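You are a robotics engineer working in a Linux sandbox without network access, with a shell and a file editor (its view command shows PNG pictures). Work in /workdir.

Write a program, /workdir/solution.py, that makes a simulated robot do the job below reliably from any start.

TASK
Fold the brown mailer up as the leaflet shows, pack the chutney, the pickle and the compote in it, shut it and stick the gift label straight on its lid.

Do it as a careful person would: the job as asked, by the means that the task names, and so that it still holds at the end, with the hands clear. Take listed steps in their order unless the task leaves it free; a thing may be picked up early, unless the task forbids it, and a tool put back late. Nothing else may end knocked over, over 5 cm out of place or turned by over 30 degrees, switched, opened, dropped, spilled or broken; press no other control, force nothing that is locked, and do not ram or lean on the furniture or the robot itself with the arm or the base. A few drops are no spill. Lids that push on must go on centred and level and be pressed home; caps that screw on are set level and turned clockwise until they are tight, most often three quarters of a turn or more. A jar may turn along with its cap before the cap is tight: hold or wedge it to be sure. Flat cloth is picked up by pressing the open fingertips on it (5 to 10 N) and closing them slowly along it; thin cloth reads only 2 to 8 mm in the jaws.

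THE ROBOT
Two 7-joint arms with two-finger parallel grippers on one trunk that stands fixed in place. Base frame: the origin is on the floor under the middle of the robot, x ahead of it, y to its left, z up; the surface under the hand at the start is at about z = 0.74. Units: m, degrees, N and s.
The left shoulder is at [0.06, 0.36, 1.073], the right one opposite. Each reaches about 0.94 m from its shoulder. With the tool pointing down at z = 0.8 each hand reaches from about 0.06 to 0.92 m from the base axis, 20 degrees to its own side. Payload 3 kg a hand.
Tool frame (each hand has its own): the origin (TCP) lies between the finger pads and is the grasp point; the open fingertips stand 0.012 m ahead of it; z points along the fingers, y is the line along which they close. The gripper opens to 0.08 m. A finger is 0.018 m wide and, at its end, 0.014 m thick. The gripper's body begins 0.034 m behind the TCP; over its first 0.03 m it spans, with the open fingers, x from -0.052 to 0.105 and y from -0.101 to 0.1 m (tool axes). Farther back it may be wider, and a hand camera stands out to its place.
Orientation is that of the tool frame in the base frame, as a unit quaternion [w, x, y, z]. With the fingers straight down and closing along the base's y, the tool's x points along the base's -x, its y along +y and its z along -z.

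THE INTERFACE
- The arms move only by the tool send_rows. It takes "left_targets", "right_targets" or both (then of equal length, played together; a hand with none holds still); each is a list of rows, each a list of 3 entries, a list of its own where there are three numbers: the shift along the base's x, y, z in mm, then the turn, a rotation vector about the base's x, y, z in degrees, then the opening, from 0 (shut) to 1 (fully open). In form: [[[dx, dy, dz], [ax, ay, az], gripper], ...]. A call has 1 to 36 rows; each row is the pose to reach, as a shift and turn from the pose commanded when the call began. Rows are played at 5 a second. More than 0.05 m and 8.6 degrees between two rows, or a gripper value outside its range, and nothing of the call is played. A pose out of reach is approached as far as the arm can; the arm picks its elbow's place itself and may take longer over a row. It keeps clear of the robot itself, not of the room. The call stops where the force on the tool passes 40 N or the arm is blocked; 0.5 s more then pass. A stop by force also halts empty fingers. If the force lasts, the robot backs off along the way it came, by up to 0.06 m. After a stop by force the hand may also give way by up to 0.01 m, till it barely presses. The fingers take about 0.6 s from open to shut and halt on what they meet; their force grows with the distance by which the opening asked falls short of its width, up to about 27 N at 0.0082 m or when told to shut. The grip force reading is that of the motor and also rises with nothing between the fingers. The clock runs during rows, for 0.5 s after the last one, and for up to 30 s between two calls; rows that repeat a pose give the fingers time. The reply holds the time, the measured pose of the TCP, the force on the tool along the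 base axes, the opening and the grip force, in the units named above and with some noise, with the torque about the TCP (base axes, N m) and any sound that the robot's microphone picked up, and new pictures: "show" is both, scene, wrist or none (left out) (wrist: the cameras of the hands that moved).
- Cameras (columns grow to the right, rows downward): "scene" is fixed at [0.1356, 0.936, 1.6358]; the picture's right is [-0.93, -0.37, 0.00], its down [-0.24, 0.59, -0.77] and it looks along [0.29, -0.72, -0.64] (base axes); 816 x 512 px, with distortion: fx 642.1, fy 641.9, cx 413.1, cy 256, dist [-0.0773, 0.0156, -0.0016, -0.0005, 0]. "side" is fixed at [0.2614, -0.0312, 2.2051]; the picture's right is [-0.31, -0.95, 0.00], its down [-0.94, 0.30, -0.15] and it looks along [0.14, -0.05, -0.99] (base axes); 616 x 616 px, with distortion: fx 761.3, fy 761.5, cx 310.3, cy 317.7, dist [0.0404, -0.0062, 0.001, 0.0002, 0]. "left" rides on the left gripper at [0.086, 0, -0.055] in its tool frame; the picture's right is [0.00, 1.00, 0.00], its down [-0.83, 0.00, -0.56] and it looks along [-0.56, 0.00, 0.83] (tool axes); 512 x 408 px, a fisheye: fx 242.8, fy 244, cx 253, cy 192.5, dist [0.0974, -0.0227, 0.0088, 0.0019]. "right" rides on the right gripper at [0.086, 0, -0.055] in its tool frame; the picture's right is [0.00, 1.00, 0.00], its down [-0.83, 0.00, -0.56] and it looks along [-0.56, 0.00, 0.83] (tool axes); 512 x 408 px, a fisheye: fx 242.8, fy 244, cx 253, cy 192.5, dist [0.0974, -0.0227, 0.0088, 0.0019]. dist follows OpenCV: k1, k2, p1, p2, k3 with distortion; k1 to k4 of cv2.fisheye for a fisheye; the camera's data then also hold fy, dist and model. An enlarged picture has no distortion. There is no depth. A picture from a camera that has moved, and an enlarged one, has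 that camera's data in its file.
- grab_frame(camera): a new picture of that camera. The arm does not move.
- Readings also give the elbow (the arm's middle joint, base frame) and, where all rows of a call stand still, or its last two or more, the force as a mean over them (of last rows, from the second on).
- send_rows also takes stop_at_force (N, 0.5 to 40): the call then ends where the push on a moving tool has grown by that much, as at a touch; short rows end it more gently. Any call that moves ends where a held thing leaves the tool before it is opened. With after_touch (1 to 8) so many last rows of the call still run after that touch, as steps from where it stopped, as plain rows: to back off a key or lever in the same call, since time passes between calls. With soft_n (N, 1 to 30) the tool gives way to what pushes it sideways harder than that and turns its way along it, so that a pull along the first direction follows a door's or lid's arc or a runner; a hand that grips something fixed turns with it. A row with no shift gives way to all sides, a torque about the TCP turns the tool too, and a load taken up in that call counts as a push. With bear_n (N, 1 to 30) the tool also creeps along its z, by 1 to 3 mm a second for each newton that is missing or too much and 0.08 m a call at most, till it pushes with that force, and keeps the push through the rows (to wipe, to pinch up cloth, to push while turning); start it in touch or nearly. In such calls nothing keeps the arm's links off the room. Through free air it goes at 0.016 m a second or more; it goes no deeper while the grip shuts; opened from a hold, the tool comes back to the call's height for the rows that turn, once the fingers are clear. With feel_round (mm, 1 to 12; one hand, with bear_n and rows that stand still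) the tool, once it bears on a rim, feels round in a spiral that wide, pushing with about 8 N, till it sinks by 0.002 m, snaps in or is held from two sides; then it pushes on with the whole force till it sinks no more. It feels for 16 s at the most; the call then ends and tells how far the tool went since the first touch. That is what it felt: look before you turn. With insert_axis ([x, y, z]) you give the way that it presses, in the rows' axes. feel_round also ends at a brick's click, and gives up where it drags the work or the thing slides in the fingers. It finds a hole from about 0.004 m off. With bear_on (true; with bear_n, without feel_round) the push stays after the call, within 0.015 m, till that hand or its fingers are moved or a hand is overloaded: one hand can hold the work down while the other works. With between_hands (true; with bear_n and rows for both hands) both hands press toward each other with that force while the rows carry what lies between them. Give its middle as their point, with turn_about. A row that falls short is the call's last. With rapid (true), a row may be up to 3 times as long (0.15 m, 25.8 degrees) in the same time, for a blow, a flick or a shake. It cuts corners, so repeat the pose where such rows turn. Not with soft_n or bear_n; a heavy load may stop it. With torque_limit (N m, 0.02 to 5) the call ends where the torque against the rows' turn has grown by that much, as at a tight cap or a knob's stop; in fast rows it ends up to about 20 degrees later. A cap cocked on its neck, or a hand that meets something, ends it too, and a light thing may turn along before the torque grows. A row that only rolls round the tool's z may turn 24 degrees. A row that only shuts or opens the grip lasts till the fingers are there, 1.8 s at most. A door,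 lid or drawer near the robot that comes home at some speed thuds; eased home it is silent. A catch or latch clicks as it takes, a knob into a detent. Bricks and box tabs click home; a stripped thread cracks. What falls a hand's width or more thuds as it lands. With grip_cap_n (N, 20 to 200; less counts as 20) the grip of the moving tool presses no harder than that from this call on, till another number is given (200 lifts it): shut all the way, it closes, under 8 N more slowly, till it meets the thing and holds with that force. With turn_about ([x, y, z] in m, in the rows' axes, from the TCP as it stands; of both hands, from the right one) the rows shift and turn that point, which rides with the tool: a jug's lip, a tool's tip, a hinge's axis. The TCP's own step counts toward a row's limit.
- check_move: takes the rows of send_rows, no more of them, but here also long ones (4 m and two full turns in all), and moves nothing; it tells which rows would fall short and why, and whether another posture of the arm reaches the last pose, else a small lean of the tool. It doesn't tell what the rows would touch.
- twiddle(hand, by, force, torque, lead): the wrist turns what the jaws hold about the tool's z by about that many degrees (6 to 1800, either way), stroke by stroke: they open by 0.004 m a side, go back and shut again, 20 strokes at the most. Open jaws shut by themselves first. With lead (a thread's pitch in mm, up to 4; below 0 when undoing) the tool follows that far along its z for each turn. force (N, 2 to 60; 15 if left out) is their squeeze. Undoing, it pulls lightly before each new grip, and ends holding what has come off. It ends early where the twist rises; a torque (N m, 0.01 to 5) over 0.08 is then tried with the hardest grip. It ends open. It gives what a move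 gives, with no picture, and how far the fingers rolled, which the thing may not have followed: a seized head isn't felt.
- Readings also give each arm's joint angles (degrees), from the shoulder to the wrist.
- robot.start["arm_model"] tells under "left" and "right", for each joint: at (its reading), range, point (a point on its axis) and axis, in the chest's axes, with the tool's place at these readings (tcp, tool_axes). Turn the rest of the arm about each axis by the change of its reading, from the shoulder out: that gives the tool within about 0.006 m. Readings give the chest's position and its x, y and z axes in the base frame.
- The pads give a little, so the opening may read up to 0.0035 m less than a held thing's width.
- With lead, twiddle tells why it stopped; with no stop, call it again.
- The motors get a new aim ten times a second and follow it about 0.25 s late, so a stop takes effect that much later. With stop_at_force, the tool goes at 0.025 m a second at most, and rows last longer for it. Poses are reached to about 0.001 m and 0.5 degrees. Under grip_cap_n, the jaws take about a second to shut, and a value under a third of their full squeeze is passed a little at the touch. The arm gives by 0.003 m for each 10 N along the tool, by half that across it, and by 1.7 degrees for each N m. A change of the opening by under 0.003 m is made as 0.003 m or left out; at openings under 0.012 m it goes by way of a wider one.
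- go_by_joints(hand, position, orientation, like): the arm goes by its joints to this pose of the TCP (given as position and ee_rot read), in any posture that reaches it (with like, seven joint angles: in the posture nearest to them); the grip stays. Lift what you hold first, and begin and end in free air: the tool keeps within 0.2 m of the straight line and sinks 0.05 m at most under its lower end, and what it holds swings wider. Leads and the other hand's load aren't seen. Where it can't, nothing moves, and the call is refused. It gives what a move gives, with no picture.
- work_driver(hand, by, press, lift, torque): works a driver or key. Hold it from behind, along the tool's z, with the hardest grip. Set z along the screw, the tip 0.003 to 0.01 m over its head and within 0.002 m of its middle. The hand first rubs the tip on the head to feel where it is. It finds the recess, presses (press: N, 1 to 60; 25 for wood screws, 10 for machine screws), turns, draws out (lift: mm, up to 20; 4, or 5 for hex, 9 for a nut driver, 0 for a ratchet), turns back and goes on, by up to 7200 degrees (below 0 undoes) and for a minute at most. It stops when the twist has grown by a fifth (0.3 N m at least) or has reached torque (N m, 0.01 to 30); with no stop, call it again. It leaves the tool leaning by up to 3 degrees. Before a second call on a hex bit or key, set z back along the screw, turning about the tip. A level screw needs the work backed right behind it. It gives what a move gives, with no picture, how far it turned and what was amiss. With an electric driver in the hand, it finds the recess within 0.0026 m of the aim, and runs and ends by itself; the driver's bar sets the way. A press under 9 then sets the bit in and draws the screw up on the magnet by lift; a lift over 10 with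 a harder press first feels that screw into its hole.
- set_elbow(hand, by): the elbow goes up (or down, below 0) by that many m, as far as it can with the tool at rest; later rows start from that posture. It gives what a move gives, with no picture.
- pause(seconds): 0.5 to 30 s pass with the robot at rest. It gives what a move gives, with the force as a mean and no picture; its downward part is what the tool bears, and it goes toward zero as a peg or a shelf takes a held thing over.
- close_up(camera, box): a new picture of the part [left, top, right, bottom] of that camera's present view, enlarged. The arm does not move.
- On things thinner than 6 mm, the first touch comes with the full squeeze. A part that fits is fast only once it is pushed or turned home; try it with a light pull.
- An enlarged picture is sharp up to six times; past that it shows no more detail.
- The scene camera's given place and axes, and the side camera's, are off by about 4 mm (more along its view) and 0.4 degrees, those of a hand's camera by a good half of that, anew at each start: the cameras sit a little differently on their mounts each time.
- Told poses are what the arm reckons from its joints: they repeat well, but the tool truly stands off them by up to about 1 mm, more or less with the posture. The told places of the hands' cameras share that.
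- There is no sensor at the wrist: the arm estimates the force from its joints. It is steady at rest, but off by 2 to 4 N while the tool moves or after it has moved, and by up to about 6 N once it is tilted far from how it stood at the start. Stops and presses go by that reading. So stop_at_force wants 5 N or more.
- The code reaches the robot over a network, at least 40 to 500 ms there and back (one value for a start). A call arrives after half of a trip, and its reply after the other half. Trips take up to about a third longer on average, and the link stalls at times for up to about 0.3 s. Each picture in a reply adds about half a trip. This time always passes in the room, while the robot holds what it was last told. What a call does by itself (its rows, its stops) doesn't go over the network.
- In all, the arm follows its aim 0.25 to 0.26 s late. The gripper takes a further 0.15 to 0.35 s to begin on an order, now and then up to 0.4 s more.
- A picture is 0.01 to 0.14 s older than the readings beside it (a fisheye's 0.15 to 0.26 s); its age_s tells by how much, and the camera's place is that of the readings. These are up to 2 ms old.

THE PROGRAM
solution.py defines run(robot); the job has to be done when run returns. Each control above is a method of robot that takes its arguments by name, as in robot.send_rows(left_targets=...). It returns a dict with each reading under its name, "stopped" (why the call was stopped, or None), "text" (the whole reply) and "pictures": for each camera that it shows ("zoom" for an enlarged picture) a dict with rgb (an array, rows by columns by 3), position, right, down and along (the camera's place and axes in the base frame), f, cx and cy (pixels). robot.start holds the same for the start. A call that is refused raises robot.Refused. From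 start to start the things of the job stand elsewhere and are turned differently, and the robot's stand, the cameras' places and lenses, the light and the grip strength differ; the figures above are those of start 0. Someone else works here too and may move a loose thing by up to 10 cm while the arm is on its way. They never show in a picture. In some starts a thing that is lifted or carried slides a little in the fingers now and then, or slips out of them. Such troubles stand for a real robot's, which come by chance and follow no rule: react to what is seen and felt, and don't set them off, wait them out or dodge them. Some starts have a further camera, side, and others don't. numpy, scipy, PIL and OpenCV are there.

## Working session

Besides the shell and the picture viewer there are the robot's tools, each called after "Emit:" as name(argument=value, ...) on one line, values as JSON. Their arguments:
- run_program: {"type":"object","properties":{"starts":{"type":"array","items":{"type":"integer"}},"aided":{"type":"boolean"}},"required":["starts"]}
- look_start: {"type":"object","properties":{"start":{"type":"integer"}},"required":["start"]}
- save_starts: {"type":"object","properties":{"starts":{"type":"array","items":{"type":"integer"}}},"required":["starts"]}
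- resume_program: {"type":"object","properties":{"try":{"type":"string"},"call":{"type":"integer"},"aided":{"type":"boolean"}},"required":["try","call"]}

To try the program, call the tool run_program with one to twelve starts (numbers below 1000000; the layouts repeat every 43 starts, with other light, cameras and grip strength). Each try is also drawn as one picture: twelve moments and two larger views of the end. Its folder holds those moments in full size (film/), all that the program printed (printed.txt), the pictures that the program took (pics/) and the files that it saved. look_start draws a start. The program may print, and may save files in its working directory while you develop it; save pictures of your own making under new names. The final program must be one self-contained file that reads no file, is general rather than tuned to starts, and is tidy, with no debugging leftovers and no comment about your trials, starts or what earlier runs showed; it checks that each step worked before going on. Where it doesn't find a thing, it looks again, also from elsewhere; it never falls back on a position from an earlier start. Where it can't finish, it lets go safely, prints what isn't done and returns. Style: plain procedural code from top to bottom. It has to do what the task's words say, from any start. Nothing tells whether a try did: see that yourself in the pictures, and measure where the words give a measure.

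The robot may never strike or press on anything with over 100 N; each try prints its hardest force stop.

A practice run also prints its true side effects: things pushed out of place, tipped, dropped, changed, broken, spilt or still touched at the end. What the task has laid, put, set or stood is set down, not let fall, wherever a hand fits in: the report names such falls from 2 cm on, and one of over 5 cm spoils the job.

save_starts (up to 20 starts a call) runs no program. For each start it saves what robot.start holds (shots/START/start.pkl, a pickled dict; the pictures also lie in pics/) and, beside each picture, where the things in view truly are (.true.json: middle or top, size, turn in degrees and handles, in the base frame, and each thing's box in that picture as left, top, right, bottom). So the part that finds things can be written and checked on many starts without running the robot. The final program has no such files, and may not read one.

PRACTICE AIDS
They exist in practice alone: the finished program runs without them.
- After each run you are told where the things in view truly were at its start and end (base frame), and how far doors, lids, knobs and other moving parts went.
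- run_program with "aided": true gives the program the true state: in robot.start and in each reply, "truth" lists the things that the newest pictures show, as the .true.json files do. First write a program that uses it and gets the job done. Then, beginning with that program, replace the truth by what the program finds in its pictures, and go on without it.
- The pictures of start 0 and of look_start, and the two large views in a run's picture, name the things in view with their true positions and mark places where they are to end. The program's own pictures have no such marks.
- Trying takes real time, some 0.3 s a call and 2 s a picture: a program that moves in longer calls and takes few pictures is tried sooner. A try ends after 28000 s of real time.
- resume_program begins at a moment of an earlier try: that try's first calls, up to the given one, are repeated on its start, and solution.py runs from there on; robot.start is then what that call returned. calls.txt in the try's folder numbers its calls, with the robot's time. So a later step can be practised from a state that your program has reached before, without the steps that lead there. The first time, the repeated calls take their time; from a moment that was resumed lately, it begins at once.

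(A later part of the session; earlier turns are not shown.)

Emit:
run_program(starts=[181,184,186,188,194,200,201,202,203,204,205,206], aided=true)

```text
start 181: the program ran to its end; ended at 876 s after 506 calls; force stops 1, the hardest at 40 N; side effects: none; picture: runs/119_start181/film.png
truly, at the start (base frame, m): brown mailer middle [0.377, -0.046, 0.741], turned -75.0 degrees; chutney middle [0.461, 0.264, 0.762], turned -159.0 degrees; brown mailer inside top [0.381, -0.045, 0.743], turned -75.0 degrees; pickle middle [0.499, 0.395, 0.762], turned -155.0 degrees; compote middle [0.719, 0.133, 0.762], turned -116.0 degrees; gift label middle [0.633, -0.328, 0.815], turned -101.0 degrees; brown mailer right back ear middle [0.508, -0.151, 0.741], turned to 0.0 degrees (shut 90.0, open 0.0); brown mailer right lid wing middle [0.603, -0.113, 0.741], turned to 0.0 degrees (shut 90.0, open 0.0); label feeder middle [0.659, -0.332, 0.777], turned -101.0 degrees; brown mailer right wall top middle [0.423, -0.221, 0.741], turned to 0.0 degrees (shut 90.0, open 0.0); brown mailer right outer wall middle [0.413, -0.184, 0.741], turned to 0.0 degrees (shut 90.0, open 0.0); brown mailer right inner wall middle [0.432, -0.257, 0.741], turned to 0.0 degrees (shut 90.0, open 0.0); brown mailer back wall middle [0.475, -0.02, 0.741], turned to -0.0 degrees (shut 90.0, open 0.0); brown mailer lid middle [0.571, 0.005, 0.741], turned to -0.0 degrees (shut 90.0, open 0.0); brown mailer left lid wing middle [0.541, 0.124, 0.741], turned to 0.0 degrees (shut 90.0, open 0.0); brown mailer left back ear middle [0.439, 0.11, 0.741], turned to 0.0 degrees (shut 90.0, open 0.0)
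truly, at the end (base frame, m): gift label middle [0.452, -0.02, 0.81], turned -85.0 degrees; brown mailer lid middle [0.448, 0.001, 0.808], turned to 91.5 degrees (shut 90.0, open 0.0); brown mailer back wall middle [0.513, 0.008, 0.776], turned to 90.5 degrees (shut 90.0, open 0.0); brown mailer right wall top middle [0.458, -0.104, 0.811], turned to 88.1 degrees (shut 90.0, open 0.0); brown mailer left wall top middle [0.437, 0.106, 0.811], turned to 86.4 degrees (shut 90.0, open 0.0); brown mailer left lid wing middle [0.438, 0.096, 0.782], turned to 94.5 degrees (shut 90.0, open 0.0); brown mailer right lid wing middle [0.458, -0.096, 0.782], turned to 89.2 degrees (shut 90.0, open 0.0); brown mailer tuck flap middle [0.384, -0.005, 0.775], turned to 88.1 degrees (shut 90.0, open 0.0); brown mailer front wall middle [0.381, -0.006, 0.776], turned to 89.4 degrees (shut 90.0, open 0.0); brown mailer right inner wall middle [0.457, -0.1, 0.777], turned to 91.3 degrees (shut 90.0, open 0.0); brown mailer left inner wall middle [0.437, 0.102, 0.777], turned to 93.0 degrees (shut 90.0, open 0.0); brown mailer right outer wall middle [0.458, -0.107, 0.776], turned to 89.6 degrees (shut 90.0, open 0.0); brown mailer left outer wall middle [0.436, 0.109, 0.776], turned to 89.6 degrees (shut 90.0, open 0.0); brown mailer right front ear middle [0.421, -0.107, 0.775], turned to 89.6 degrees (shut 90.0, open 0.0); brown mailer left front ear middle [0.4, 0.102, 0.775], turned to 89.6 degrees (shut 90.0, open 0.0); label feeder middle [0.659, -0.332, 0.777], turned -101.0 degrees
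truly, parts that move: brown mailer right back ear turns from 90 (shut) to 0 (open) degrees: 0 at the start, 0 to 172 on the way, 89.6 at the end; brown mailer right lid wing turns from 90 (shut) to 0 (open) degrees: 0 at the start, -5.3 to 172 on the way, 89.2 at the end; brown mailer right wall top turns from 90 (shut) to 0 (open) degrees: 0 at the start, -0.2 to 89.4 on the way, 88.1 at the end; brown mailer right outer wall turns from 90 (shut) to 0 (open) degrees: 0 at the start, 0 to 90.4 on the way, 89.6 at the end; brown mailer right inner wall turns from 90 (shut) to 0 (open) degrees: 0 at the start, 0 to 139.2 on the way, 91.3 at the end; brown mailer back wall turns from 90 (shut) to 0 (open) degrees: -0 at the start, -0 to 91.8 on the way, 90.5 at the end; brown mailer lid turns from 90 (shut) to 0 (open) degrees: -0 at the start, -1.5 to 91.5 on the way, 91.5 at the end; brown mailer left lid wing turns from 90 (shut) to 0 (open) degrees: 0 at the start, -3.4 to 172 on the way, 94.5 at the end
DONE

start 184: the program ran to its end; ended at 875 s after 512 calls; force stops 0; side effects: none; picture: runs/119_start184/film.png
truly, at the start (base frame, m): brown mailer middle [0.461, -0.05, 0.741], turned -81.0 degrees; chutney middle [0.749, 0.117, 0.762], turned -11.0 degrees; brown mailer inside top [0.465, -0.049, 0.743], turned -81.0 degrees; pickle middle [0.563, 0.342, 0.762], turned -173.0 degrees; compote middle [0.644, 0.242, 0.762], turned -111.0 degrees; gift label middle [0.583, -0.459, 0.815], turned -76.0 degrees; brown mailer right lid wing middle [0.68, -0.139, 0.742], turned to 0.0 degrees (shut 90.0, open 0.0); brown mailer right back ear middle [0.582, -0.167, 0.742], turned to 0.0 degrees (shut 90.0, open 0.0); brown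 mailer left lid wing middle [0.64, 0.104, 0.742], turned to 0.0 degrees (shut 90.0, open 0.0); brown mailer right wall top middle [0.491, -0.229, 0.742], turned to 0.0 degrees (shut 90.0, open 0.0); brown mailer right outer wall middle [0.485, -0.191, 0.742], turned to 0.0 degrees (shut 90.0, open 0.0); brown mailer lid middle [0.659, -0.017, 0.741], turned to -0.0 degrees (shut 90.0, open 0.0); brown mailer right inner wall middle [0.497, -0.265, 0.742], turned to 0.0 degrees (shut 90.0, open 0.0); brown mailer left back ear middle [0.538, 0.099, 0.742], turned to 0.0 degrees (shut 90.0, open 0.0); brown mailer back wall middle [0.561, -0.034, 0.742], turned to 0.0 degrees (shut 90.0, open 0.0); brown mailer left inner wall middle [0.426, 0.165, 0.742], turned to 0.0 degrees (shut 90.0, open 0.0)
truly, at the end (base frame, m): gift label middle [0.449, -0.003, 0.81], turned -91.0 degrees; brown mailer lid middle [0.455, 0.018, 0.808], turned to 91.5 degrees (shut 90.0, open 0.0); brown mailer back wall middle [0.52, 0.017, 0.776], turned to 90.6 degrees (shut 90.0, open 0.0); brown mailer left wall top middle [0.456, 0.123, 0.811], turned to 85.9 degrees (shut 90.0, open 0.0); brown mailer right wall top middle [0.452, -0.087, 0.811], turned to 86.4 degrees (shut 90.0, open 0.0); brown mailer left lid wing middle [0.457, 0.114, 0.782], turned to 92.5 degrees (shut 90.0, open 0.0); brown mailer right lid wing middle [0.453, -0.079, 0.782], turned to 89.2 degrees (shut 90.0, open 0.0); brown mailer tuck flap middle [0.391, 0.019, 0.775], turned to 88.1 degrees (shut 90.0, open 0.0); brown mailer front wall middle [0.387, 0.019, 0.776], turned to 89.4 degrees (shut 90.0, open 0.0); brown mailer left inner wall middle [0.456, 0.12, 0.777], turned to 93.4 degrees (shut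 90.0, open 0.0); brown mailer right inner wall middle [0.452, -0.083, 0.777], turned to 93.0 degrees (shut 90.0, open 0.0); brown mailer left outer wall middle [0.456, 0.127, 0.776], turned to 89.6 degrees (shut 90.0, open 0.0); brown mailer right outer wall middle [0.452, -0.09, 0.776], turned to 89.6 degrees (shut 90.0, open 0.0); brown mailer left front ear middle [0.419, 0.124, 0.775], turned to 89.6 degrees (shut 90.0, open 0.0); brown mailer right front ear middle [0.416, -0.086, 0.775], turned to 89.6 degrees (shut 90.0, open 0.0); label feeder middle [0.608, -0.453, 0.777], turned -76.0 degrees
truly, parts that move: brown mailer right lid wing turns from 90 (shut) to 0 (open) degrees: 0 at the start, -8.6 to 172 on the way, 89.2 at the end; brown mailer right back ear turns from 90 (shut) to 0 (open) degrees: 0 at the start, 0 to 172 on the way, 89.6 at the end; brown mailer left lid wing turns from 90 (shut) to 0 (open) degrees: 0 at the start, -2.9 to 172 on the way, 92.5 at the end; brown mailer right wall top turns from 90 (shut) to 0 (open) degrees: 0 at the start, -0.2 to 88.9 on the way, 86.4 at the end; brown mailer right outer wall turns from 90 (shut) to 0 (open) degrees: 0 at the start, 0 to 90.4 on the way, 89.6 at the end; brown mailer lid turns from 90 (shut) to 0 (open) degrees: -0 at the start, -1 to 91.5 on the way, 91.5 at the end; brown mailer right inner wall turns from 90 (shut) to 0 (open) degrees: 0 at the start, 0 to 139.5 on the way, 93 at the end; brown mailer left back ear turns from 90 (shut) to 0 (open) degrees: 0 at the start, 0 to 172 on the way, 89.6 at the end
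DONE

start 186: the program ran to its end; ended at 867 s after 522 calls; force stops 0; side effects: none; picture: runs/119_start186/film.png
truly, at the start (base frame, m): brown mailer middle [0.409, 0.019, 0.741], turned -72.0 degrees; chutney middle [0.639, 0.266, 0.762], turned 114.0 degrees; brown mailer inside top [0.413, 0.02, 0.743], turned -72.0 degrees; pickle middle [0.476, 0.35, 0.762], turned 97.0 degrees; compote middle [0.356, 0.326, 0.762], turned -179.0 degrees; gift label middle [0.509, -0.304, 0.815], turned -124.0 degrees; label feeder middle [0.531, -0.318, 0.777], turned -124.0 degrees; brown mailer right back ear middle [0.546, -0.079, 0.741], turned to 0.0 degrees (shut 90.0, open 0.0); brown mailer right inner wall middle [0.476, -0.189, 0.741], turned to 0.0 degrees (shut 90.0, open 0.0); brown mailer right wall top middle [0.465, -0.153, 0.741], turned to 0.0 degrees (shut 90.0, open 0.0); brown mailer right outer wall middle [0.453, -0.117, 0.741], turned to 0.0 degrees (shut 90.0, open 0.0); brown mailer right lid wing middle [0.639, -0.037, 0.741], turned to 0.0 degrees (shut 90.0, open 0.0); brown mailer left lid wing middle [0.564, 0.198, 0.741], turned to 0.0 degrees (shut 90.0, open 0.0); brown mailer left back ear middle [0.463, 0.178, 0.741], turned to 0.0 degrees (shut 90.0, open 0.0); brown mailer left inner wall middle [0.343, 0.227, 0.741], turned to 0.0 degrees (shut 90.0, open 0.0); brown mailer left wall top middle [0.354, 0.191, 0.741], turned to 0.0 degrees (shut 90.0, open 0.0)
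truly, at the end (base frame, m): gift label middle [0.45, 0.009, 0.81], turned -91.0 degrees; brown mailer lid middle [0.457, 0.028, 0.808], turned to 91.5 degrees (shut 90.0, open 0.0); brown mailer back wall middle [0.522, 0.028, 0.776], turned to 90.6 degrees (shut 90.0, open 0.0); brown mailer right wall top middle [0.455, -0.077, 0.811], turned to 85.3 degrees (shut 90.0, open 0.0); brown mailer left wall top middle [0.457, 0.133, 0.811], turned to 88.5 degrees (shut 90.0, open 0.0); brown mailer left lid wing middle [0.458, 0.124, 0.782], turned to 93.5 degrees (shut 90.0, open 0.0); brown mailer right lid wing middle [0.456, -0.069, 0.782], turned to 89.2 degrees (shut 90.0, open 0.0); brown mailer tuck flap middle [0.393, 0.029, 0.775], turned to 88.1 degrees (shut 90.0, open 0.0); brown mailer front wall middle [0.389, 0.029, 0.776], turned to 89.4 degrees (shut 90.0, open 0.0); brown mailer right inner wall middle [0.455, -0.073, 0.777], turned to 94.1 degrees (shut 90.0, open 0.0); brown mailer left inner wall middle [0.457, 0.13, 0.777], turned to 90.9 degrees (shut 90.0, open 0.0); brown mailer right outer wall middle [0.455, -0.08, 0.776], turned to 89.6 degrees (shut 90.0, open 0.0); brown mailer left outer wall middle [0.457, 0.137, 0.776], turned to 89.6 degrees (shut 90.0, open 0.0); brown mailer right front ear middle [0.418, -0.076, 0.775], turned to 89.6 degrees (shut 90.0, open 0.0); brown mailer left front ear middle [0.421, 0.134, 0.775], turned to 89.6 degrees (shut 90.0, open 0.0); label feeder middle [0.531, -0.318, 0.777], turned -124.0 degrees
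truly, parts that move: brown mailer right back ear turns from 90 (shut) to 0 (open) degrees: 0 at the start, 0 to 172 on the way, 89.6 at the end; brown mailer right inner wall turns from 90 (shut) to 0 (open) degrees: 0 at the start, 0 to 140 on the way, 94.1 at the end; brown mailer right wall top turns from 90 (shut) to 0 (open) degrees: 0 at the start, -0.3 to 88.5 on the way, 85.3 at the end; brown mailer right outer wall turns from 90 (shut) to 0 (open) degrees: 0 at the start, 0 to 90.4 on the way, 89.6 at the end; brown mailer right lid wing turns from 90 (shut) to 0 (open) degrees: 0 at the start, -6.5 to 172 on the way, 89.2 at the end; brown mailer left lid wing turns from 90 (shut) to 0 (open) degrees: 0 at the start, -2.8 to 172 on the way, 93.5 at the end; brown mailer left back ear turns from 90 (shut) to 0 (open) degrees: 0 at the start, 0 to 172 on the way, 89.6 at the end; brown mailer left inner wall turns from 90 (shut) to 0 (open) degrees: 0 at the start, 0 to 140.1 on the way, 90.9 at the end
DONE

start 188: the program ran to its end; ended at 853 s after 518 calls; force stops 1, the hardest at 46 N; side effects: none; picture: runs/119_start188/film.png
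truly, at the start (base frame, m): brown mailer middle [0.378, -0.093, 0.741], turned -101.0 degrees; chutney middle [0.329, 0.218, 0.762], turned 101.0 degrees; brown mailer inside top [0.382, -0.094, 0.743], turned -101.0 degrees; pickle middle [0.525, 0.09, 0.762], turned 108.0 degrees; compote middle [0.624, 0.234, 0.762], turned -99.0 degrees; gift label middle [0.658, -0.447, 0.815], turned -75.0 degrees; brown mailer left inner wall middle [0.417, 0.121, 0.741], turned to 0.0 degrees (shut 90.0, open 0.0); brown mailer right lid wing middle [0.553, -0.251, 0.741], turned to 0.0 degrees (shut 90.0, open 0.0); brown mailer left wall top middle [0.411, 0.085, 0.741], turned to 0.0 degrees (shut 90.0, open 0.0); brown mailer left back ear middle [0.5, 0.021, 0.741], turned to 0.0 degrees (shut 90.0, open 0.0); brown mailer lid middle [0.575, -0.13, 0.741], turned to -0.0 degrees (shut 90.0, open 0.0); brown mailer left outer wall middle [0.404, 0.047, 0.741], turned to 0.0 degrees (shut 90.0, open 0.0); brown mailer tuck flap middle [0.669, -0.147, 0.741], turned to -0.0 degrees (shut 90.0, open 0.0); brown mailer right back ear middle [0.451, -0.244, 0.741], turned to 0.0 degrees (shut 90.0, open 0.0); brown mailer left lid wing middle [0.598, -0.009, 0.741], turned to 0.0 degrees (shut 90.0, open 0.0); brown mailer back wall middle [0.477, -0.112, 0.741], turned to -0.0 degrees (shut 90.0, open 0.0)
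truly, at the end (base frame, m): gift label middle [0.45, -0.046, 0.81], turned -92.0 degrees; brown mailer lid middle [0.456, -0.026, 0.808], turned to 91.5 degrees (shut 90.0, open 0.0); brown mailer back wall middle [0.521, -0.029, 0.776], turned to 90.6 degrees (shut 90.0, open 0.0); brown mailer left wall top middle [0.458, 0.079, 0.811], turned to 86.9 degrees (shut 90.0, open 0.0); brown mailer right wall top middle [0.451, -0.132, 0.811], turned to 86.8 degrees (shut 90.0, open 0.0); brown mailer left lid wing middle [0.459, 0.069, 0.782], turned to 93.4 degrees (shut 90.0, open 0.0); brown mailer right lid wing middle [0.452, -0.124, 0.782], turned to 89.2 degrees (shut 90.0, open 0.0); brown mailer tuck flap middle [0.391, -0.024, 0.775], turned to 88.1 degrees (shut 90.0, open 0.0); brown mailer front wall middle [0.388, -0.024, 0.776], turned to 89.4 degrees (shut 90.0, open 0.0); brown mailer left inner wall middle [0.458, 0.075, 0.777], turned to 92.5 degrees (shut 90.0, open 0.0); brown mailer right inner wall middle [0.451, -0.128, 0.777], turned to 92.6 degrees (shut 90.0, open 0.0); brown mailer left outer wall middle [0.458, 0.082, 0.776], turned to 89.6 degrees (shut 90.0, open 0.0); brown mailer right outer wall middle [0.451, -0.135, 0.776], turned to 89.6 degrees (shut 90.0, open 0.0); brown mailer left front ear middle [0.422, 0.08, 0.775], turned to 89.6 degrees (shut 90.0, open 0.0); brown mailer right front ear middle [0.414, -0.13, 0.775], turned to 89.6 degrees (shut 90.0, open 0.0); leaflet middle [0.842, -0.052, 0.873], turned -82.0 degrees
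truly, parts that move: brown mailer left inner wall turns from 90 (shut) to 0 (open) degrees: 0 at the start, 0 to 139.8 on the way, 92.5 at the end; brown mailer right lid wing turns from 90 (shut) to 0 (open) degrees: 0 at the start, -8.3 to 172 on the way, 89.2 at the end; brown mailer left wall top turns from 90 (shut) to 0 (open) degrees: 0 at the start, -0.3 to 88.9 on the way, 86.9 at the end; brown mailer left back ear turns from 90 (shut) to 0 (open) degrees: 0 at the start, 0 to 172 on the way, 89.6 at the end; brown mailer lid turns from 90 (shut) to 0 (open) degrees: -0 at the start, -1.5 to 91.5 on the way, 91.5 at the end; brown mailer left outer wall turns from 90 (shut) to 0 (open) degrees: 0 at the start, 0 to 90.5 on the way, 89.6 at the end; brown mailer tuck flap turns from 90 (shut) to 0 (open) degrees: -0 at the start, -0.5 to 116.8 on the way, 88.1 at the end; brown mailer right back ear turns from 90 (shut) to 0 (open) degrees: 0 at the start, 0 to 172 on the way, 89.6 at the end
DONE

start 194: the program ran to its end; ended at 849 s after 512 calls; force stops 0; side effects: none; picture: runs/119_start194/film.png
truly, at the start (base frame, m): brown mailer middle [0.417, -0.013, 0.741], turned -95.0 degrees; chutney middle [0.339, 0.35, 0.762], turned 77.0 degrees; brown mailer inside top [0.421, -0.013, 0.743], turned -95.0 degrees; pickle middle [0.31, 0.259, 0.762], turned 166.0 degrees; compote middle [0.572, 0.323, 0.762], turned 159.0 degrees; gift label middle [0.519, -0.395, 0.815], turned -51.0 degrees; brown mailer right lid wing middle [0.608, -0.152, 0.741], turned to 0.0 degrees (shut 90.0, open 0.0); brown mailer lid middle [0.617, -0.029, 0.741], turned to -0.0 degrees (shut 90.0, open 0.0); brown mailer right back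 ear middle [0.506, -0.156, 0.741], turned to 0.0 degrees (shut 90.0, open 0.0); brown mailer back wall middle [0.518, -0.021, 0.741], turned to -0.0 degrees (shut 90.0, open 0.0); brown mailer tuck flap middle [0.713, -0.037, 0.741], turned to -0.0 degrees (shut 90.0, open 0.0); brown mailer right outer wall middle [0.406, -0.155, 0.741], turned to 0.0 degrees (shut 90.0, open 0.0); brown mailer left inner wall middle [0.435, 0.205, 0.741], turned to 0.0 degrees (shut 90.0, open 0.0); brown mailer right wall top middle [0.403, -0.193, 0.741], turned to 0.0 degrees (shut 90.0, open 0.0); brown mailer left lid wing middle [0.628, 0.093, 0.741], turned to 0.0 degrees (shut 90.0, open 0.0); brown mailer left wall top middle [0.432, 0.167, 0.741], turned to 0.0 degrees (shut 90.0, open 0.0)
truly, at the end (base frame, m): gift label middle [0.452, 0.013, 0.81], turned -92.0 degrees; brown mailer lid middle [0.459, 0.032, 0.808], turned to 91.5 degrees (shut 90.0, open 0.0); brown mailer back wall middle [0.524, 0.03, 0.776], turned to 90.6 degrees (shut 90.0, open 0.0); brown mailer left wall top middle [0.46, 0.137, 0.811], turned to 88.2 degrees (shut 90.0, open 0.0); brown mailer right wall top middle [0.455, -0.073, 0.811], turned to 85.9 degrees (shut 90.0, open 0.0); brown mailer right lid wing middle [0.456, -0.062, 0.782], turned to 97.5 degrees (shut 90.0, open 0.0); brown mailer left lid wing middle [0.461, 0.128, 0.782], turned to 91.7 degrees (shut 90.0, open 0.0); brown mailer tuck flap middle [0.394, 0.033, 0.775], turned to 88.1 degrees (shut 90.0, open 0.0); brown mailer front wall middle [0.391, 0.033, 0.776], turned to 89.4 degrees (shut 90.0, open 0.0); brown mailer left inner wall middle [0.46, 0.133, 0.777], turned to 91.2 degrees (shut 90.0, open 0.0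); brown mailer right inner wall middle [0.455, -0.069, 0.777], turned to 93.5 degrees (shut 90.0, open 0.0); brown mailer left outer wall middle [0.46, 0.14, 0.776], turned to 89.6 degrees (shut 90.0, open 0.0); brown mailer right outer wall middle [0.455, -0.077, 0.776], turned to 89.6 degrees (shut 90.0, open 0.0); brown mailer left front ear middle [0.423, 0.138, 0.775], turned to 89.6 degrees (shut 90.0, open 0.0); brown mailer right front ear middle [0.419, -0.072, 0.775], turned to 89.6 degrees (shut 90.0, open 0.0); label feeder middle [0.539, -0.379, 0.777], turned -51.0 degrees
truly, parts that move: brown mailer right lid wing turns from 90 (shut) to 0 (open) degrees: 0 at the start, -6.3 to 172 on the way, 97.5 at the end; brown mailer lid turns from 90 (shut) to 0 (open) degrees: -0 at the start, -1.2 to 91.5 on the way, 91.5 at the end; brown mailer right back ear turns from 90 (shut) to 0 (open) degrees: 0 at the start, 0 to 172 on the way, 89.6 at the end; brown mailer back wall turns from 90 (shut) to 0 (open) degrees: -0 at the start, -0 to 91.9 on the way, 90.6 at the end; brown mailer tuck flap turns from 90 (shut) to 0 (open) degrees: -0 at the start, -0 to 116.3 on the way, 88.1 at the end; brown mailer right outer wall turns from 90 (shut) to 0 (open) degrees: 0 at the start, 0 to 90.4 on the way, 89.6 at the end; brown mailer left inner wall turns from 90 (shut) to 0 (open) degrees: 0 at the start, 0 to 139.9 on the way, 91.2 at the end; brown mailer right wall top turns from 90 (shut) to 0 (open) degrees: 0 at the start, -0.4 to 89 on the way, 85.9 at the end
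DONE

start 200: the program ran to its end; ended at 823 s after 516 calls; force stops 0; side effects: none; picture: runs/119_start200/film.png
truly, at the start (base frame, m): brown mailer middle [0.456, -0.024, 0.741], turned -116.0 degrees; chutney middle [0.666, 0.274, 0.762], turned 35.0 degrees; brown mailer inside top [0.459, -0.026, 0.743], turned -116.0 degrees; pickle middle [0.336, 0.211, 0.762], turned -85.0 degrees; compote middle [0.658, 0.132, 0.762], turned 133.0 degrees; gift label middle [0.673, -0.348, 0.815], turned -129.0 degrees; brown mailer left inner wall middle [0.551, 0.172, 0.741], turned to 0.0 degrees (shut 90.0, open 0.0); brown mailer left wall top middle [0.535, 0.138, 0.741], turned to 0.0 degrees (shut 90.0, open 0.0); brown mailer left front ear middle [0.425, 0.141, 0.741], turned to -0.0 degrees (shut 90.0, open 0.0); brown mailer left outer wall middle [0.518, 0.104, 0.741], turned to 0.0 degrees (shut 90.0, open 0.0); brown mailer right back ear middle [0.487, -0.189, 0.741], turned to 0.0 degrees (shut 90.0, open 0.0); brown mailer right lid wing middle [0.583, -0.223, 0.741], turned to 0.0 degrees (shut 90.0, open 0.0); brown mailer back wall middle [0.547, -0.069, 0.741], turned to -0.0 degrees (shut 90.0, open 0.0); brown mailer lid middle [0.636, -0.112, 0.741], turned to -0.0 degrees (shut 90.0, open 0.0); brown mailer right outer wall middle [0.393, -0.153, 0.741], turned to 0.0 degrees (shut 90.0, open 0.0); brown mailer right wall top middle [0.377, -0.187, 0.741], turned to 0.0 degrees (shut 90.0, open 0.0)
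truly, at the end (base frame, m): brown mailer middle [0.462, 0.028, 0.741], turned -88.0 degrees; gift label middle [0.46, 0.008, 0.81], turned -88.0 degrees; brown mailer lid middle [0.463, 0.028, 0.808], turned to 91.5 degrees (shut 90.0, open 0.0); brown mailer back wall middle [0.528, 0.03, 0.776], turned to 90.6 degrees (shut 90.0, open 0.0); brown mailer left wall top middle [0.459, 0.133, 0.811], turned to 86.4 degrees (shut 90.0, open 0.0); brown mailer right wall top middle [0.466, -0.077, 0.811], turned to 88.0 degrees (shut 90.0, open 0.0); brown mailer left lid wing middle [0.46, 0.124, 0.782], turned to 93.2 degrees (shut 90.0, open 0.0); brown mailer right lid wing middle [0.466, -0.067, 0.782], turned to 94.8 degrees (shut 90.0, open 0.0); brown mailer tuck flap middle [0.399, 0.026, 0.775], turned to 88.1 degrees (shut 90.0, open 0.0); brown mailer front wall middle [0.396, 0.026, 0.776], turned to 89.4 degrees (shut 90.0, open 0.0); brown mailer left inner wall middle [0.459, 0.129, 0.777], turned to 93.0 degrees (shut 90.0, open 0.0); brown mailer right inner wall middle [0.466, -0.073, 0.777], turned to 91.4 degrees (shut 90.0, open 0.0); brown mailer left outer wall middle [0.459, 0.136, 0.776], turned to 89.6 degrees (shut 90.0, open 0.0); brown mailer right outer wall middle [0.466, -0.08, 0.776], turned to 89.6 degrees (shut 90.0, open 0.0); brown mailer left front ear middle [0.422, 0.132, 0.775], turned to 89.6 degrees (shut 90.0, open 0.0); brown mailer right front ear middle [0.429, -0.078, 0.775], turned to 89.6 degrees (shut 90.0, open 0.0)
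truly, parts that move: brown mailer left inner wall turns from 90 (shut) to 0 (open) degrees: 0 at the start, 0 to 140.3 on the way, 93 at the end; brown mailer left wall top turns from 90 (shut) to 0 (open) degrees: 0 at the start, -0.3 to 89.3 on the way, 86.4 at the end; brown mailer left front ear turns from 90 (shut) to 0 (open) degrees: -0 at the start, -0 to 172 on the way, 89.6 at the end; brown mailer left outer wall turns from 90 (shut) to 0 (open) degrees: 0 at the start, -0.1 to 90.4 on the way, 89.6 at the end; brown mailer right back ear turns from 90 (shut) to 0 (open) degrees: 0 at the start, 0 to 172 on the way, 89.6 at the end; brown mailer right lid wing turns from 90 (shut) to 0 (open) degrees: 0 at the start, -5.7 to 172 on the way, 94.8 at the end; brown mailer back wall turns from 90 (shut) to 0 (open) degrees: -0 at the start, -0 to 91.7 on the way, 90.6 at the end; brown mailer lid turns from 90 (shut) to 0 (open) degrees: -0 at the start, -1.1 to 91.5 on the way, 91.5 at the end
DONE

start 201: the program ran to its end; ended at 802 s after 497 calls; force stops 0; side effects: none; picture: runs/119_start201/film.png
truly, at the start (base frame, m): brown mailer middle [0.514, 0.015, 0.741], turned -94.0 degrees; chutney middle [0.437, 0.376, 0.762], turned -111.0 degrees; brown mailer inside top [0.518, 0.014, 0.743], turned -94.0 degrees; pickle middle [0.57, 0.355, 0.762], turned -177.0 degrees; compote middle [0.664, 0.258, 0.762], turned 36.0 degrees; gift label middle [0.757, -0.348, 0.815], turned -102.0 degrees; brown mailer right back ear middle [0.603, -0.128, 0.741], turned to 0.0 degrees (shut 90.0, open 0.0); brown mailer right wall top middle [0.5, -0.166, 0.741], turned to 0.0 degrees (shut 90.0, open 0.0); brown mailer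 right outer wall middle [0.503, -0.128, 0.741], turned to 0.0 degrees (shut 90.0, open 0.0); brown mailer right inner wall middle [0.497, -0.203, 0.741], turned to 0.0 degrees (shut 90.0, open 0.0); brown mailer right lid wing middle [0.705, -0.124, 0.741], turned to 0.0 degrees (shut 90.0, open 0.0); brown mailer left inner wall middle [0.531, 0.232, 0.741], turned to 0.0 degrees (shut 90.0, open 0.0); brown mailer left wall top middle [0.528, 0.195, 0.741], turned to 0.0 degrees (shut 90.0, open 0.0); brown mailer back wall middle [0.615, 0.007, 0.741], turned to -0.0 degrees (shut 90.0, open 0.0); brown mailer left back ear middle [0.624, 0.141, 0.741], turned to 0.0 degrees (shut 90.0, open 0.0); brown mailer left outer wall middle [0.525, 0.157, 0.741], turned to 0.0 degrees (shut 90.0, open 0.0)
truly, at the end (base frame, m): gift label middle [0.459, 0.008, 0.811], turned -86.0 degrees; brown mailer lid middle [0.467, 0.028, 0.809], turned to 91.5 degrees (shut 90.0, open 0.0); brown mailer back wall middle [0.532, 0.033, 0.776], turned to 90.3 degrees (shut 90.0, open 0.0); brown mailer left wall top middle [0.459, 0.133, 0.811], turned to 87.5 degrees (shut 90.0, open 0.0); brown mailer right wall top middle [0.473, -0.077, 0.811], turned to 86.9 degrees (shut 90.0, open 0.0); brown mailer left lid wing middle [0.461, 0.124, 0.783], turned to 93.4 degrees (shut 90.0, open 0.0); brown mailer right lid wing middle [0.474, -0.069, 0.782], turned to 89.2 degrees (shut 90.0, open 0.0); brown mailer tuck flap middle [0.403, 0.024, 0.775], turned to 88.1 degrees (shut 90.0, open 0.0); brown mailer front wall middle [0.4, 0.024, 0.776], turned to 89.7 degrees (shut 90.0, open 0.0); brown mailer left inner wall middle [0.459, 0.13, 0.777], turned to 91.9 degrees (shut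 90.0, open 0.0); brown mailer right inner wall middle [0.473, -0.073, 0.777], turned to 92.5 degrees (shut 90.0, open 0.0); brown mailer left outer wall middle [0.459, 0.137, 0.776], turned to 89.6 degrees (shut 90.0, open 0.0); brown mailer right outer wall middle [0.473, -0.08, 0.776], turned to 89.6 degrees (shut 90.0, open 0.0); brown mailer left front ear middle [0.423, 0.131, 0.775], turned to 89.6 degrees (shut 90.0, open 0.0); brown mailer right front ear middle [0.437, -0.079, 0.775], turned to 89.6 degrees (shut 90.0, open 0.0); label feeder middle [0.782, -0.353, 0.777], turned -102.0 degrees
truly, parts that move: brown mailer right back ear turns from 90 (shut) to 0 (open) degrees: 0 at the start, 0 to 172 on the way, 89.6 at the end; brown mailer right wall top turns from 90 (shut) to 0 (open) degrees: 0 at the start, -0.3 to 88.1 on the way, 86.9 at the end; brown mailer right outer wall turns from 90 (shut) to 0 (open) degrees: 0 at the start, 0 to 90.4 on the way, 89.6 at the end; brown mailer right inner wall turns from 90 (shut) to 0 (open) degrees: 0 at the start, 0 to 140 on the way, 92.5 at the end; brown mailer right lid wing turns from 90 (shut) to 0 (open) degrees: 0 at the start, -10.6 to 172 on the way, 89.2 at the end; brown mailer left inner wall turns from 90 (shut) to 0 (open) degrees: 0 at the start, 0 to 140.5 on the way, 91.9 at the end; brown mailer left wall top turns from 90 (shut) to 0 (open) degrees: 0 at the start, -0.4 to 89 on the way, 87.5 at the end; brown mailer back wall turns from 90 (shut) to 0 (open) degrees: -0 at the start, -0 to 92 on the way, 90.3 at the end
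DONE

start 202: the program ran to its end; ended at 928 s after 538 calls; force stops 0; side effects: none; picture: runs/119_start202/film.png
truly, at the start (base frame, m): brown mailer middle [0.521, -0.065, 0.741], turned -110.0 degrees; chutney middle [0.454, 0.236, 0.762], turned 97.0 degrees; brown mailer inside top [0.525, -0.066, 0.743], turned -110.0 degrees; pickle middle [0.559, 0.244, 0.762], turned 6.0 degrees; compote middle [0.804, 0.14, 0.762], turned -55.0 degrees; gift label middle [0.71, -0.455, 0.815], turned -115.0 degrees; brown mailer right back ear middle [0.569, -0.226, 0.741], turned to 0.0 degrees (shut 90.0, open 0.0); brown mailer right lid wing middle [0.669, -0.249, 0.741], turned to 0.0 degrees (shut 90.0, open 0.0); brown mailer right wall top middle [0.46, -0.235, 0.741], turned to 0.0 degrees (shut 90.0, open 0.0); brown mailer right outer wall middle [0.473, -0.199, 0.741], turned to 0.0 degrees (shut 90.0, open 0.0); brown mailer right inner wall middle [0.447, -0.27, 0.741], turned to 0.0 degrees (shut 90.0, open 0.0); brown mailer back wall middle [0.616, -0.099, 0.741], turned to -0.0 degrees (shut 90.0, open 0.0); brown mailer lid middle [0.71, -0.133, 0.741], turned to -0.0 degrees (shut 90.0, open 0.0); label feeder middle [0.734, -0.467, 0.777], turned -115.0 degrees; brown mailer tuck flap middle [0.8, -0.165, 0.741], turned to -0.0 degrees (shut 90.0, open 0.0); brown mailer right front ear middle [0.382, -0.158, 0.741], turned to -0.0 degrees (shut 90.0, open 0.0)
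truly, at the end (base frame, m): brown mailer middle [0.472, 0.019, 0.741], turned -89.0 degrees; gift label middle [0.469, -0.001, 0.81], turned -89.0 degrees; brown mailer lid middle [0.473, 0.019, 0.808], turned to 91.5 degrees (shut 90.0, open 0.0); brown mailer back wall middle [0.538, 0.02, 0.776], turned to 90.6 degrees (shut 90.0, open 0.0); brown mailer right wall top middle [0.474, -0.086, 0.811], turned to 87.0 degrees (shut 90.0, open 0.0); brown mailer left wall top middle [0.47, 0.124, 0.811], turned to 86.8 degrees (shut 90.0, open 0.0); brown mailer right lid wing middle [0.475, -0.073, 0.783], turned to 100.7 degrees (shut 90.0, open 0.0); brown mailer left lid wing middle [0.471, 0.114, 0.782], turned to 93.6 degrees (shut 90.0, open 0.0); brown mailer tuck flap middle [0.408, 0.018, 0.775], turned to 88.1 degrees (shut 90.0, open 0.0); brown mailer front wall middle [0.405, 0.018, 0.776], turned to 89.4 degrees (shut 90.0, open 0.0); brown mailer right inner wall middle [0.474, -0.082, 0.777], turned to 92.4 degrees (shut 90.0, open 0.0); brown mailer left inner wall middle [0.47, 0.12, 0.777], turned to 92.6 degrees (shut 90.0, open 0.0); brown mailer right outer wall middle [0.474, -0.09, 0.776], turned to 89.6 degrees (shut 90.0, open 0.0); brown mailer left outer wall middle [0.47, 0.127, 0.776], turned to 89.6 degrees (shut 90.0, open 0.0); brown mailer right front ear middle [0.437, -0.087, 0.775], turned to 89.6 degrees (shut 90.0, open 0.0); brown mailer left front ear middle [0.433, 0.123, 0.775], turned to 89.6 degrees (shut 90.0, open 0.0)
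truly, parts that move: brown mailer right back ear turns from 90 (shut) to 0 (open) degrees: 0 at the start, 0 to 172 on the way, 89.6 at the end; brown mailer right lid wing turns from 90 (shut) to 0 (open) degrees: 0 at the start, -7.6 to 172 on the way, 100.7 at the end; brown mailer right wall top turns from 90 (shut) to 0 (open) degrees: 0 at the start, -0.4 to 88.5 on the way, 87 at the end; brown mailer right outer wall turns from 90 (shut) to 0 (open) degrees: 0 at the start, 0 to 90.4 on the way, 89.6 at the end; brown mailer right inner wall turns from 90 (shut) to 0 (open) degrees: 0 at the start, 0 to 139.2 on the way, 92.4 at the end; brown mailer back wall turns from 90 (shut) to 0 (open) degrees: -0 at the start, -0 to 91.8 on the way, 90.6 at the end; brown mailer lid turns from 90 (shut) to 0 (open) degrees: -0 at the start, -0.9 to 91.5 on the way, 91.5 at the end; brown mailer tuck flap turns from 90 (shut) to 0 (open) degrees: -0 at the start, -0 to 116.5 on the way, 88.1 at the end
DONE

start 203: the program ran to its end; ended at 863 s after 532 calls; force stops 1, the hardest at 40 N; side effects: none; picture: runs/119_start203/film.png
truly, at the start (base frame, m): brown mailer middle [0.465, -0.1, 0.741], turned -100.0 degrees; chutney middle [0.654, 0.191, 0.762], turned -130.0 degrees; brown mailer inside top [0.469, -0.101, 0.743], turned -100.0 degrees; pickle middle [0.375, 0.314, 0.762], turned -132.0 degrees; compote middle [0.609, 0.32, 0.762], turned -71.0 degrees; gift label middle [0.422, -0.424, 0.815], turned -98.0 degrees; brown mailer right back ear middle [0.541, -0.25, 0.741], turned to 0.0 degrees (shut 90.0, open 0.0); brown mailer back wall middle [0.564, -0.117, 0.741], turned to -0.0 degrees (shut 90.0, open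 0.0); brown mailer right outer wall middle [0.441, -0.241, 0.741], turned to 0.0 degrees (shut 90.0, open 0.0); brown mailer right lid wing middle [0.643, -0.255, 0.741], turned to 0.0 degrees (shut 90.0, open 0.0); brown mailer right wall top middle [0.435, -0.278, 0.741], turned to 0.0 degrees (shut 90.0, open 0.0); brown mailer lid middle [0.662, -0.133, 0.741], turned to -0.0 degrees (shut 90.0, open 0.0); brown mailer left inner wall middle [0.501, 0.115, 0.741], turned to 0.0 degrees (shut 90.0, open 0.0); brown mailer right inner wall middle [0.428, -0.315, 0.741], turned to 0.0 degrees (shut 90.0, open 0.0); brown mailer left wall top middle [0.495, 0.078, 0.741], turned to 0.0 degrees (shut 90.0, open 0.0); brown mailer right front ear middle [0.344, -0.216, 0.741], turned to -0.0 degrees (shut 90.0, open 0.0)
truly, at the end (base frame, m): gift label middle [0.46, 0.01, 0.81], turned -89.0 degrees; brown mailer lid middle [0.462, 0.031, 0.808], turned to 91.5 degrees (shut 90.0, open 0.0); brown mailer back wall middle [0.527, 0.032, 0.776], turned to 90.6 degrees (shut 90.0, open 0.0); brown mailer right wall top middle [0.462, -0.074, 0.811], turned to 85.9 degrees (shut 90.0, open 0.0); brown mailer left wall top middle [0.46, 0.137, 0.811], turned to 87.2 degrees (shut 90.0, open 0.0); brown mailer right lid wing middle [0.463, -0.064, 0.782], turned to 93.2 degrees (shut 90.0, open 0.0); brown mailer left lid wing middle [0.461, 0.127, 0.782], turned to 93.6 degrees (shut 90.0, open 0.0); brown mailer tuck flap middle [0.397, 0.031, 0.775], turned to 88.1 degrees (shut 90.0, open 0.0); brown mailer front wall middle [0.394, 0.031, 0.776], turned to 89.4 degrees (shut 90.0, open 0.0); brown mailer right inner wall middle [0.462, -0.07, 0.777], turned to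 93.5 degrees (shut 90.0, open 0.0); brown mailer left inner wall middle [0.46, 0.133, 0.777], turned to 92.2 degrees (shut 90.0, open 0.0); brown mailer right outer wall middle [0.462, -0.077, 0.776], turned to 89.6 degrees (shut 90.0, open 0.0); brown mailer left outer wall middle [0.46, 0.14, 0.776], turned to 89.6 degrees (shut 90.0, open 0.0); brown mailer right front ear middle [0.425, -0.074, 0.775], turned to 89.6 degrees (shut 90.0, open 0.0); brown mailer left front ear middle [0.423, 0.136, 0.775], turned to 89.6 degrees (shut 90.0, open 0.0); label feeder middle [0.447, -0.428, 0.777], turned -98.0 degrees
truly, parts that move: brown mailer right back ear turns from 90 (shut) to 0 (open) degrees: 0 at the start, 0 to 172 on the way, 89.6 at the end; brown mailer back wall turns from 90 (shut) to 0 (open) degrees: -0 at the start, -0 to 91.1 on the way, 90.6 at the end; brown mailer right outer wall turns from 90 (shut) to 0 (open) degrees: 0 at the start, 0 to 90.4 on the way, 89.6 at the end; brown mailer right lid wing turns from 90 (shut) to 0 (open) degrees: 0 at the start, -6.4 to 172 on the way, 93.2 at the end; brown mailer right wall top turns from 90 (shut) to 0 (open) degrees: 0 at the start, -0.3 to 88.8 on the way, 85.9 at the end; brown mailer lid turns from 90 (shut) to 0 (open) degrees: -0 at the start, -1 to 91.5 on the way, 91.5 at the end; brown mailer left inner wall turns from 90 (shut) to 0 (open) degrees: 0 at the start, 0 to 140.7 on the way, 92.2 at the end; brown mailer right inner wall turns from 90 (shut) to 0 (open) degrees: 0 at the start, 0 to 140.7 on the way, 93.5 at the end
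DONE

start 204: the program ran to its end; ended at 869 s after 552 calls; force stops 2, the hardest at 45 N; side effects: none; picture: runs/119_start204/film.png
truly, at the start (base frame, m): brown mailer middle [0.403, 0.001, 0.741], turned -77.0 degrees; chutney middle [0.404, 0.335, 0.762], turned 107.0 degrees; brown mailer inside top [0.407, 0.002, 0.743], turned -77.0 degrees; pickle middle [0.55, 0.321, 0.762], turned 6.0 degrees; compote middle [0.662, 0.293, 0.762], turned 41.0 degrees; gift label middle [0.604, -0.302, 0.815], turned -100.0 degrees; brown mailer right back ear middle [0.53, -0.109, 0.741], turned to 0.0 degrees (shut 90.0, open 0.0); brown mailer right outer wall middle [0.435, -0.139, 0.741], turned to 0.0 degrees (shut 90.0, open 0.0); brown mailer right lid wing middle [0.627, -0.074, 0.741], turned to 0.0 degrees (shut 90.0, open 0.0); brown mailer right wall top middle [0.443, -0.175, 0.741], turned to 0.0 degrees (shut 90.0, open 0.0); brown mailer right inner wall middle [0.451, -0.212, 0.741], turned to 0.0 degrees (shut 90.0, open 0.0); brown mailer back wall middle [0.502, 0.023, 0.741], turned to -0.0 degrees (shut 90.0, open 0.0); brown mailer left lid wing middle [0.572, 0.166, 0.741], turned to 0.0 degrees (shut 90.0, open 0.0); label feeder middle [0.629, -0.307, 0.777], turned -100.0 degrees; brown mailer lid middle [0.598, 0.046, 0.741], turned to -0.0 degrees (shut 90.0, open 0.0); brown mailer right front ear middle [0.336, -0.153, 0.741], turned to -0.0 degrees (shut 90.0, open 0.0)
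truly, at the end (base frame, m): gift label middle [0.461, -0.052, 0.81], turned -91.0 degrees; brown mailer lid middle [0.46, -0.03, 0.808], turned to 91.5 degrees (shut 90.0, open 0.0); brown mailer back wall middle [0.525, -0.031, 0.776], turned to 90.6 degrees (shut 90.0, open 0.0); brown mailer left wall top middle [0.46, 0.075, 0.811], turned to 86.7 degrees (shut 90.0, open 0.0); brown mailer right wall top middle [0.459, -0.136, 0.811], turned to 86.8 degrees (shut 90.0, open 0.0); brown mailer left lid wing middle [0.46, 0.065, 0.782], turned to 93.4 degrees (shut 90.0, open 0.0); brown mailer right lid wing middle [0.46, -0.128, 0.782], turned to 89.2 degrees (shut 90.0, open 0.0); brown mailer tuck flap middle [0.396, -0.03, 0.775], turned to 88.1 degrees (shut 90.0, open 0.0); brown mailer front wall middle [0.392, -0.03, 0.776], turned to 89.4 degrees (shut 90.0, open 0.0); brown mailer left inner wall middle [0.459, 0.071, 0.777], turned to 92.7 degrees (shut 90.0, open 0.0); brown mailer right inner wall middle [0.459, -0.132, 0.777], turned to 92.6 degrees (shut 90.0, open 0.0); brown mailer left outer wall middle [0.46, 0.078, 0.776], turned to 89.6 degrees (shut 90.0, open 0.0); brown mailer right outer wall middle [0.459, -0.139, 0.776], turned to 89.6 degrees (shut 90.0, open 0.0); brown mailer left front ear middle [0.423, 0.075, 0.775], turned to 89.6 degrees (shut 90.0, open 0.0); brown mailer right front ear middle [0.422, -0.135, 0.775], turned to 89.6 degrees (shut 90.0, open 0.0); label feeder middle [0.629, -0.307, 0.777], turned -100.0 degrees
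truly, parts that move: brown mailer right back ear turns from 90 (shut) to 0 (open) degrees: 0 at the start, 0 to 172 on the way, 89.6 at the end; brown mailer right outer wall turns from 90 (shut) to 0 (open) degrees: 0 at the start, 0 to 90.4 on the way, 89.6 at the end; brown mailer right lid wing turns from 90 (shut) to 0 (open) degrees: 0 at the start, -5.2 to 172 on the way, 89.2 at the end; brown mailer right wall top turns from 90 (shut) to 0 (open) degrees: 0 at the start, -0.4 to 89.4 on the way, 86.8 at the end; brown mailer right inner wall turns from 90 (shut) to 0 (open) degrees: 0 at the start, 0 to 140 on the way, 92.6 at the end; brown mailer back wall turns from 90 (shut) to 0 (open) degrees: -0 at the start, -0 to 91.6 on the way, 90.6 at the end; brown mailer left lid wing turns from 90 (shut) to 0 (open) degrees: 0 at the start, -2.5 to 172 on the way, 93.4 at the end; brown mailer lid turns from 90 (shut) to 0 (open) degrees: -0 at the start, -1.1 to 91.5 on the way, 91.5 at the end
DONE

start 205: the program ran to its end; ended at 852 s after 507 calls; force stops 0; side effects: none; picture: runs/119_start205/film.png
truly, at the start (base frame, m): brown mailer middle [0.388, 0.074, 0.741], turned -96.0 degrees; chutney middle [0.56, 0.223, 0.762], turned -155.0 degrees; brown mailer inside top [0.392, 0.074, 0.743], turned -96.0 degrees; pickle middle [0.333, 0.402, 0.762], turned -29.0 degrees; compote middle [0.577, 0.329, 0.762], turned 109.0 degrees; gift label middle [0.487, -0.341, 0.815], turned -63.0 degrees; brown mailer left inner wall middle [0.412, 0.291, 0.741], turned to 0.0 degrees (shut 90.0, open 0.0); brown mailer right back ear middle [0.472, -0.071, 0.741], turned to 0.0 degrees (shut 90.0, open 0.0); brown mailer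 right lid wing middle [0.575, -0.07, 0.741], turned to 0.0 degrees (shut 90.0, open 0.0); brown mailer back wall middle [0.489, 0.063, 0.741], turned to -0.0 degrees (shut 90.0, open 0.0); brown mailer left wall top middle [0.408, 0.254, 0.741], turned to 0.0 degrees (shut 90.0, open 0.0); brown mailer right outer wall middle [0.372, -0.068, 0.741], turned to 0.0 degrees (shut 90.0, open 0.0); brown mailer right wall top middle [0.368, -0.106, 0.741], turned to 0.0 degrees (shut 90.0, open 0.0); brown mailer lid middle [0.587, 0.052, 0.741], turned to -0.0 degrees (shut 90.0, open 0.0); brown mailer left back ear middle [0.502, 0.197, 0.741], turned to 0.0 degrees (shut 90.0, open 0.0); brown mailer right inner wall middle [0.364, -0.143, 0.741], turned to 0.0 degrees (shut 90.0, open 0.0)
truly, at the end (base frame, m): gift label middle [0.465, 0.008, 0.81], turned -89.0 degrees; brown mailer lid middle [0.47, 0.028, 0.808], turned to 91.5 degrees (shut 90.0, open 0.0); brown mailer back wall middle [0.535, 0.029, 0.776], turned to 90.6 degrees (shut 90.0, open 0.0); brown mailer right wall top middle [0.47, -0.077, 0.811], turned to 85.1 degrees (shut 90.0, open 0.0); brown mailer left wall top middle [0.468, 0.134, 0.811], turned to 87.2 degrees (shut 90.0, open 0.0); brown mailer right lid wing middle [0.471, -0.063, 0.783], turned to 103.2 degrees (shut 90.0, open 0.0); brown mailer left lid wing middle [0.468, 0.123, 0.782], turned to 94.4 degrees (shut 90.0, open 0.0); brown mailer tuck flap middle [0.405, 0.028, 0.775], turned to 88.1 degrees (shut 90.0, open 0.0); brown mailer front wall middle [0.402, 0.027, 0.776], turned to 89.4 degrees (shut 90.0, open 0.0); brown mailer right inner wall middle [0.47, -0.073, 0.777], turned to 94.2 degrees (shut 90.0, open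 0.0); brown mailer left inner wall middle [0.468, 0.13, 0.777], turned to 92.2 degrees (shut 90.0, open 0.0); brown mailer right outer wall middle [0.471, -0.08, 0.776], turned to 89.6 degrees (shut 90.0, open 0.0); brown mailer left outer wall middle [0.467, 0.137, 0.776], turned to 89.6 degrees (shut 90.0, open 0.0); brown mailer right front ear middle [0.434, -0.077, 0.775], turned to 89.6 degrees (shut 90.0, open 0.0); brown mailer left front ear middle [0.431, 0.133, 0.775], turned to 89.6 degrees (shut 90.0, open 0.0); label feeder middle [0.511, -0.329, 0.777], turned -63.0 degrees
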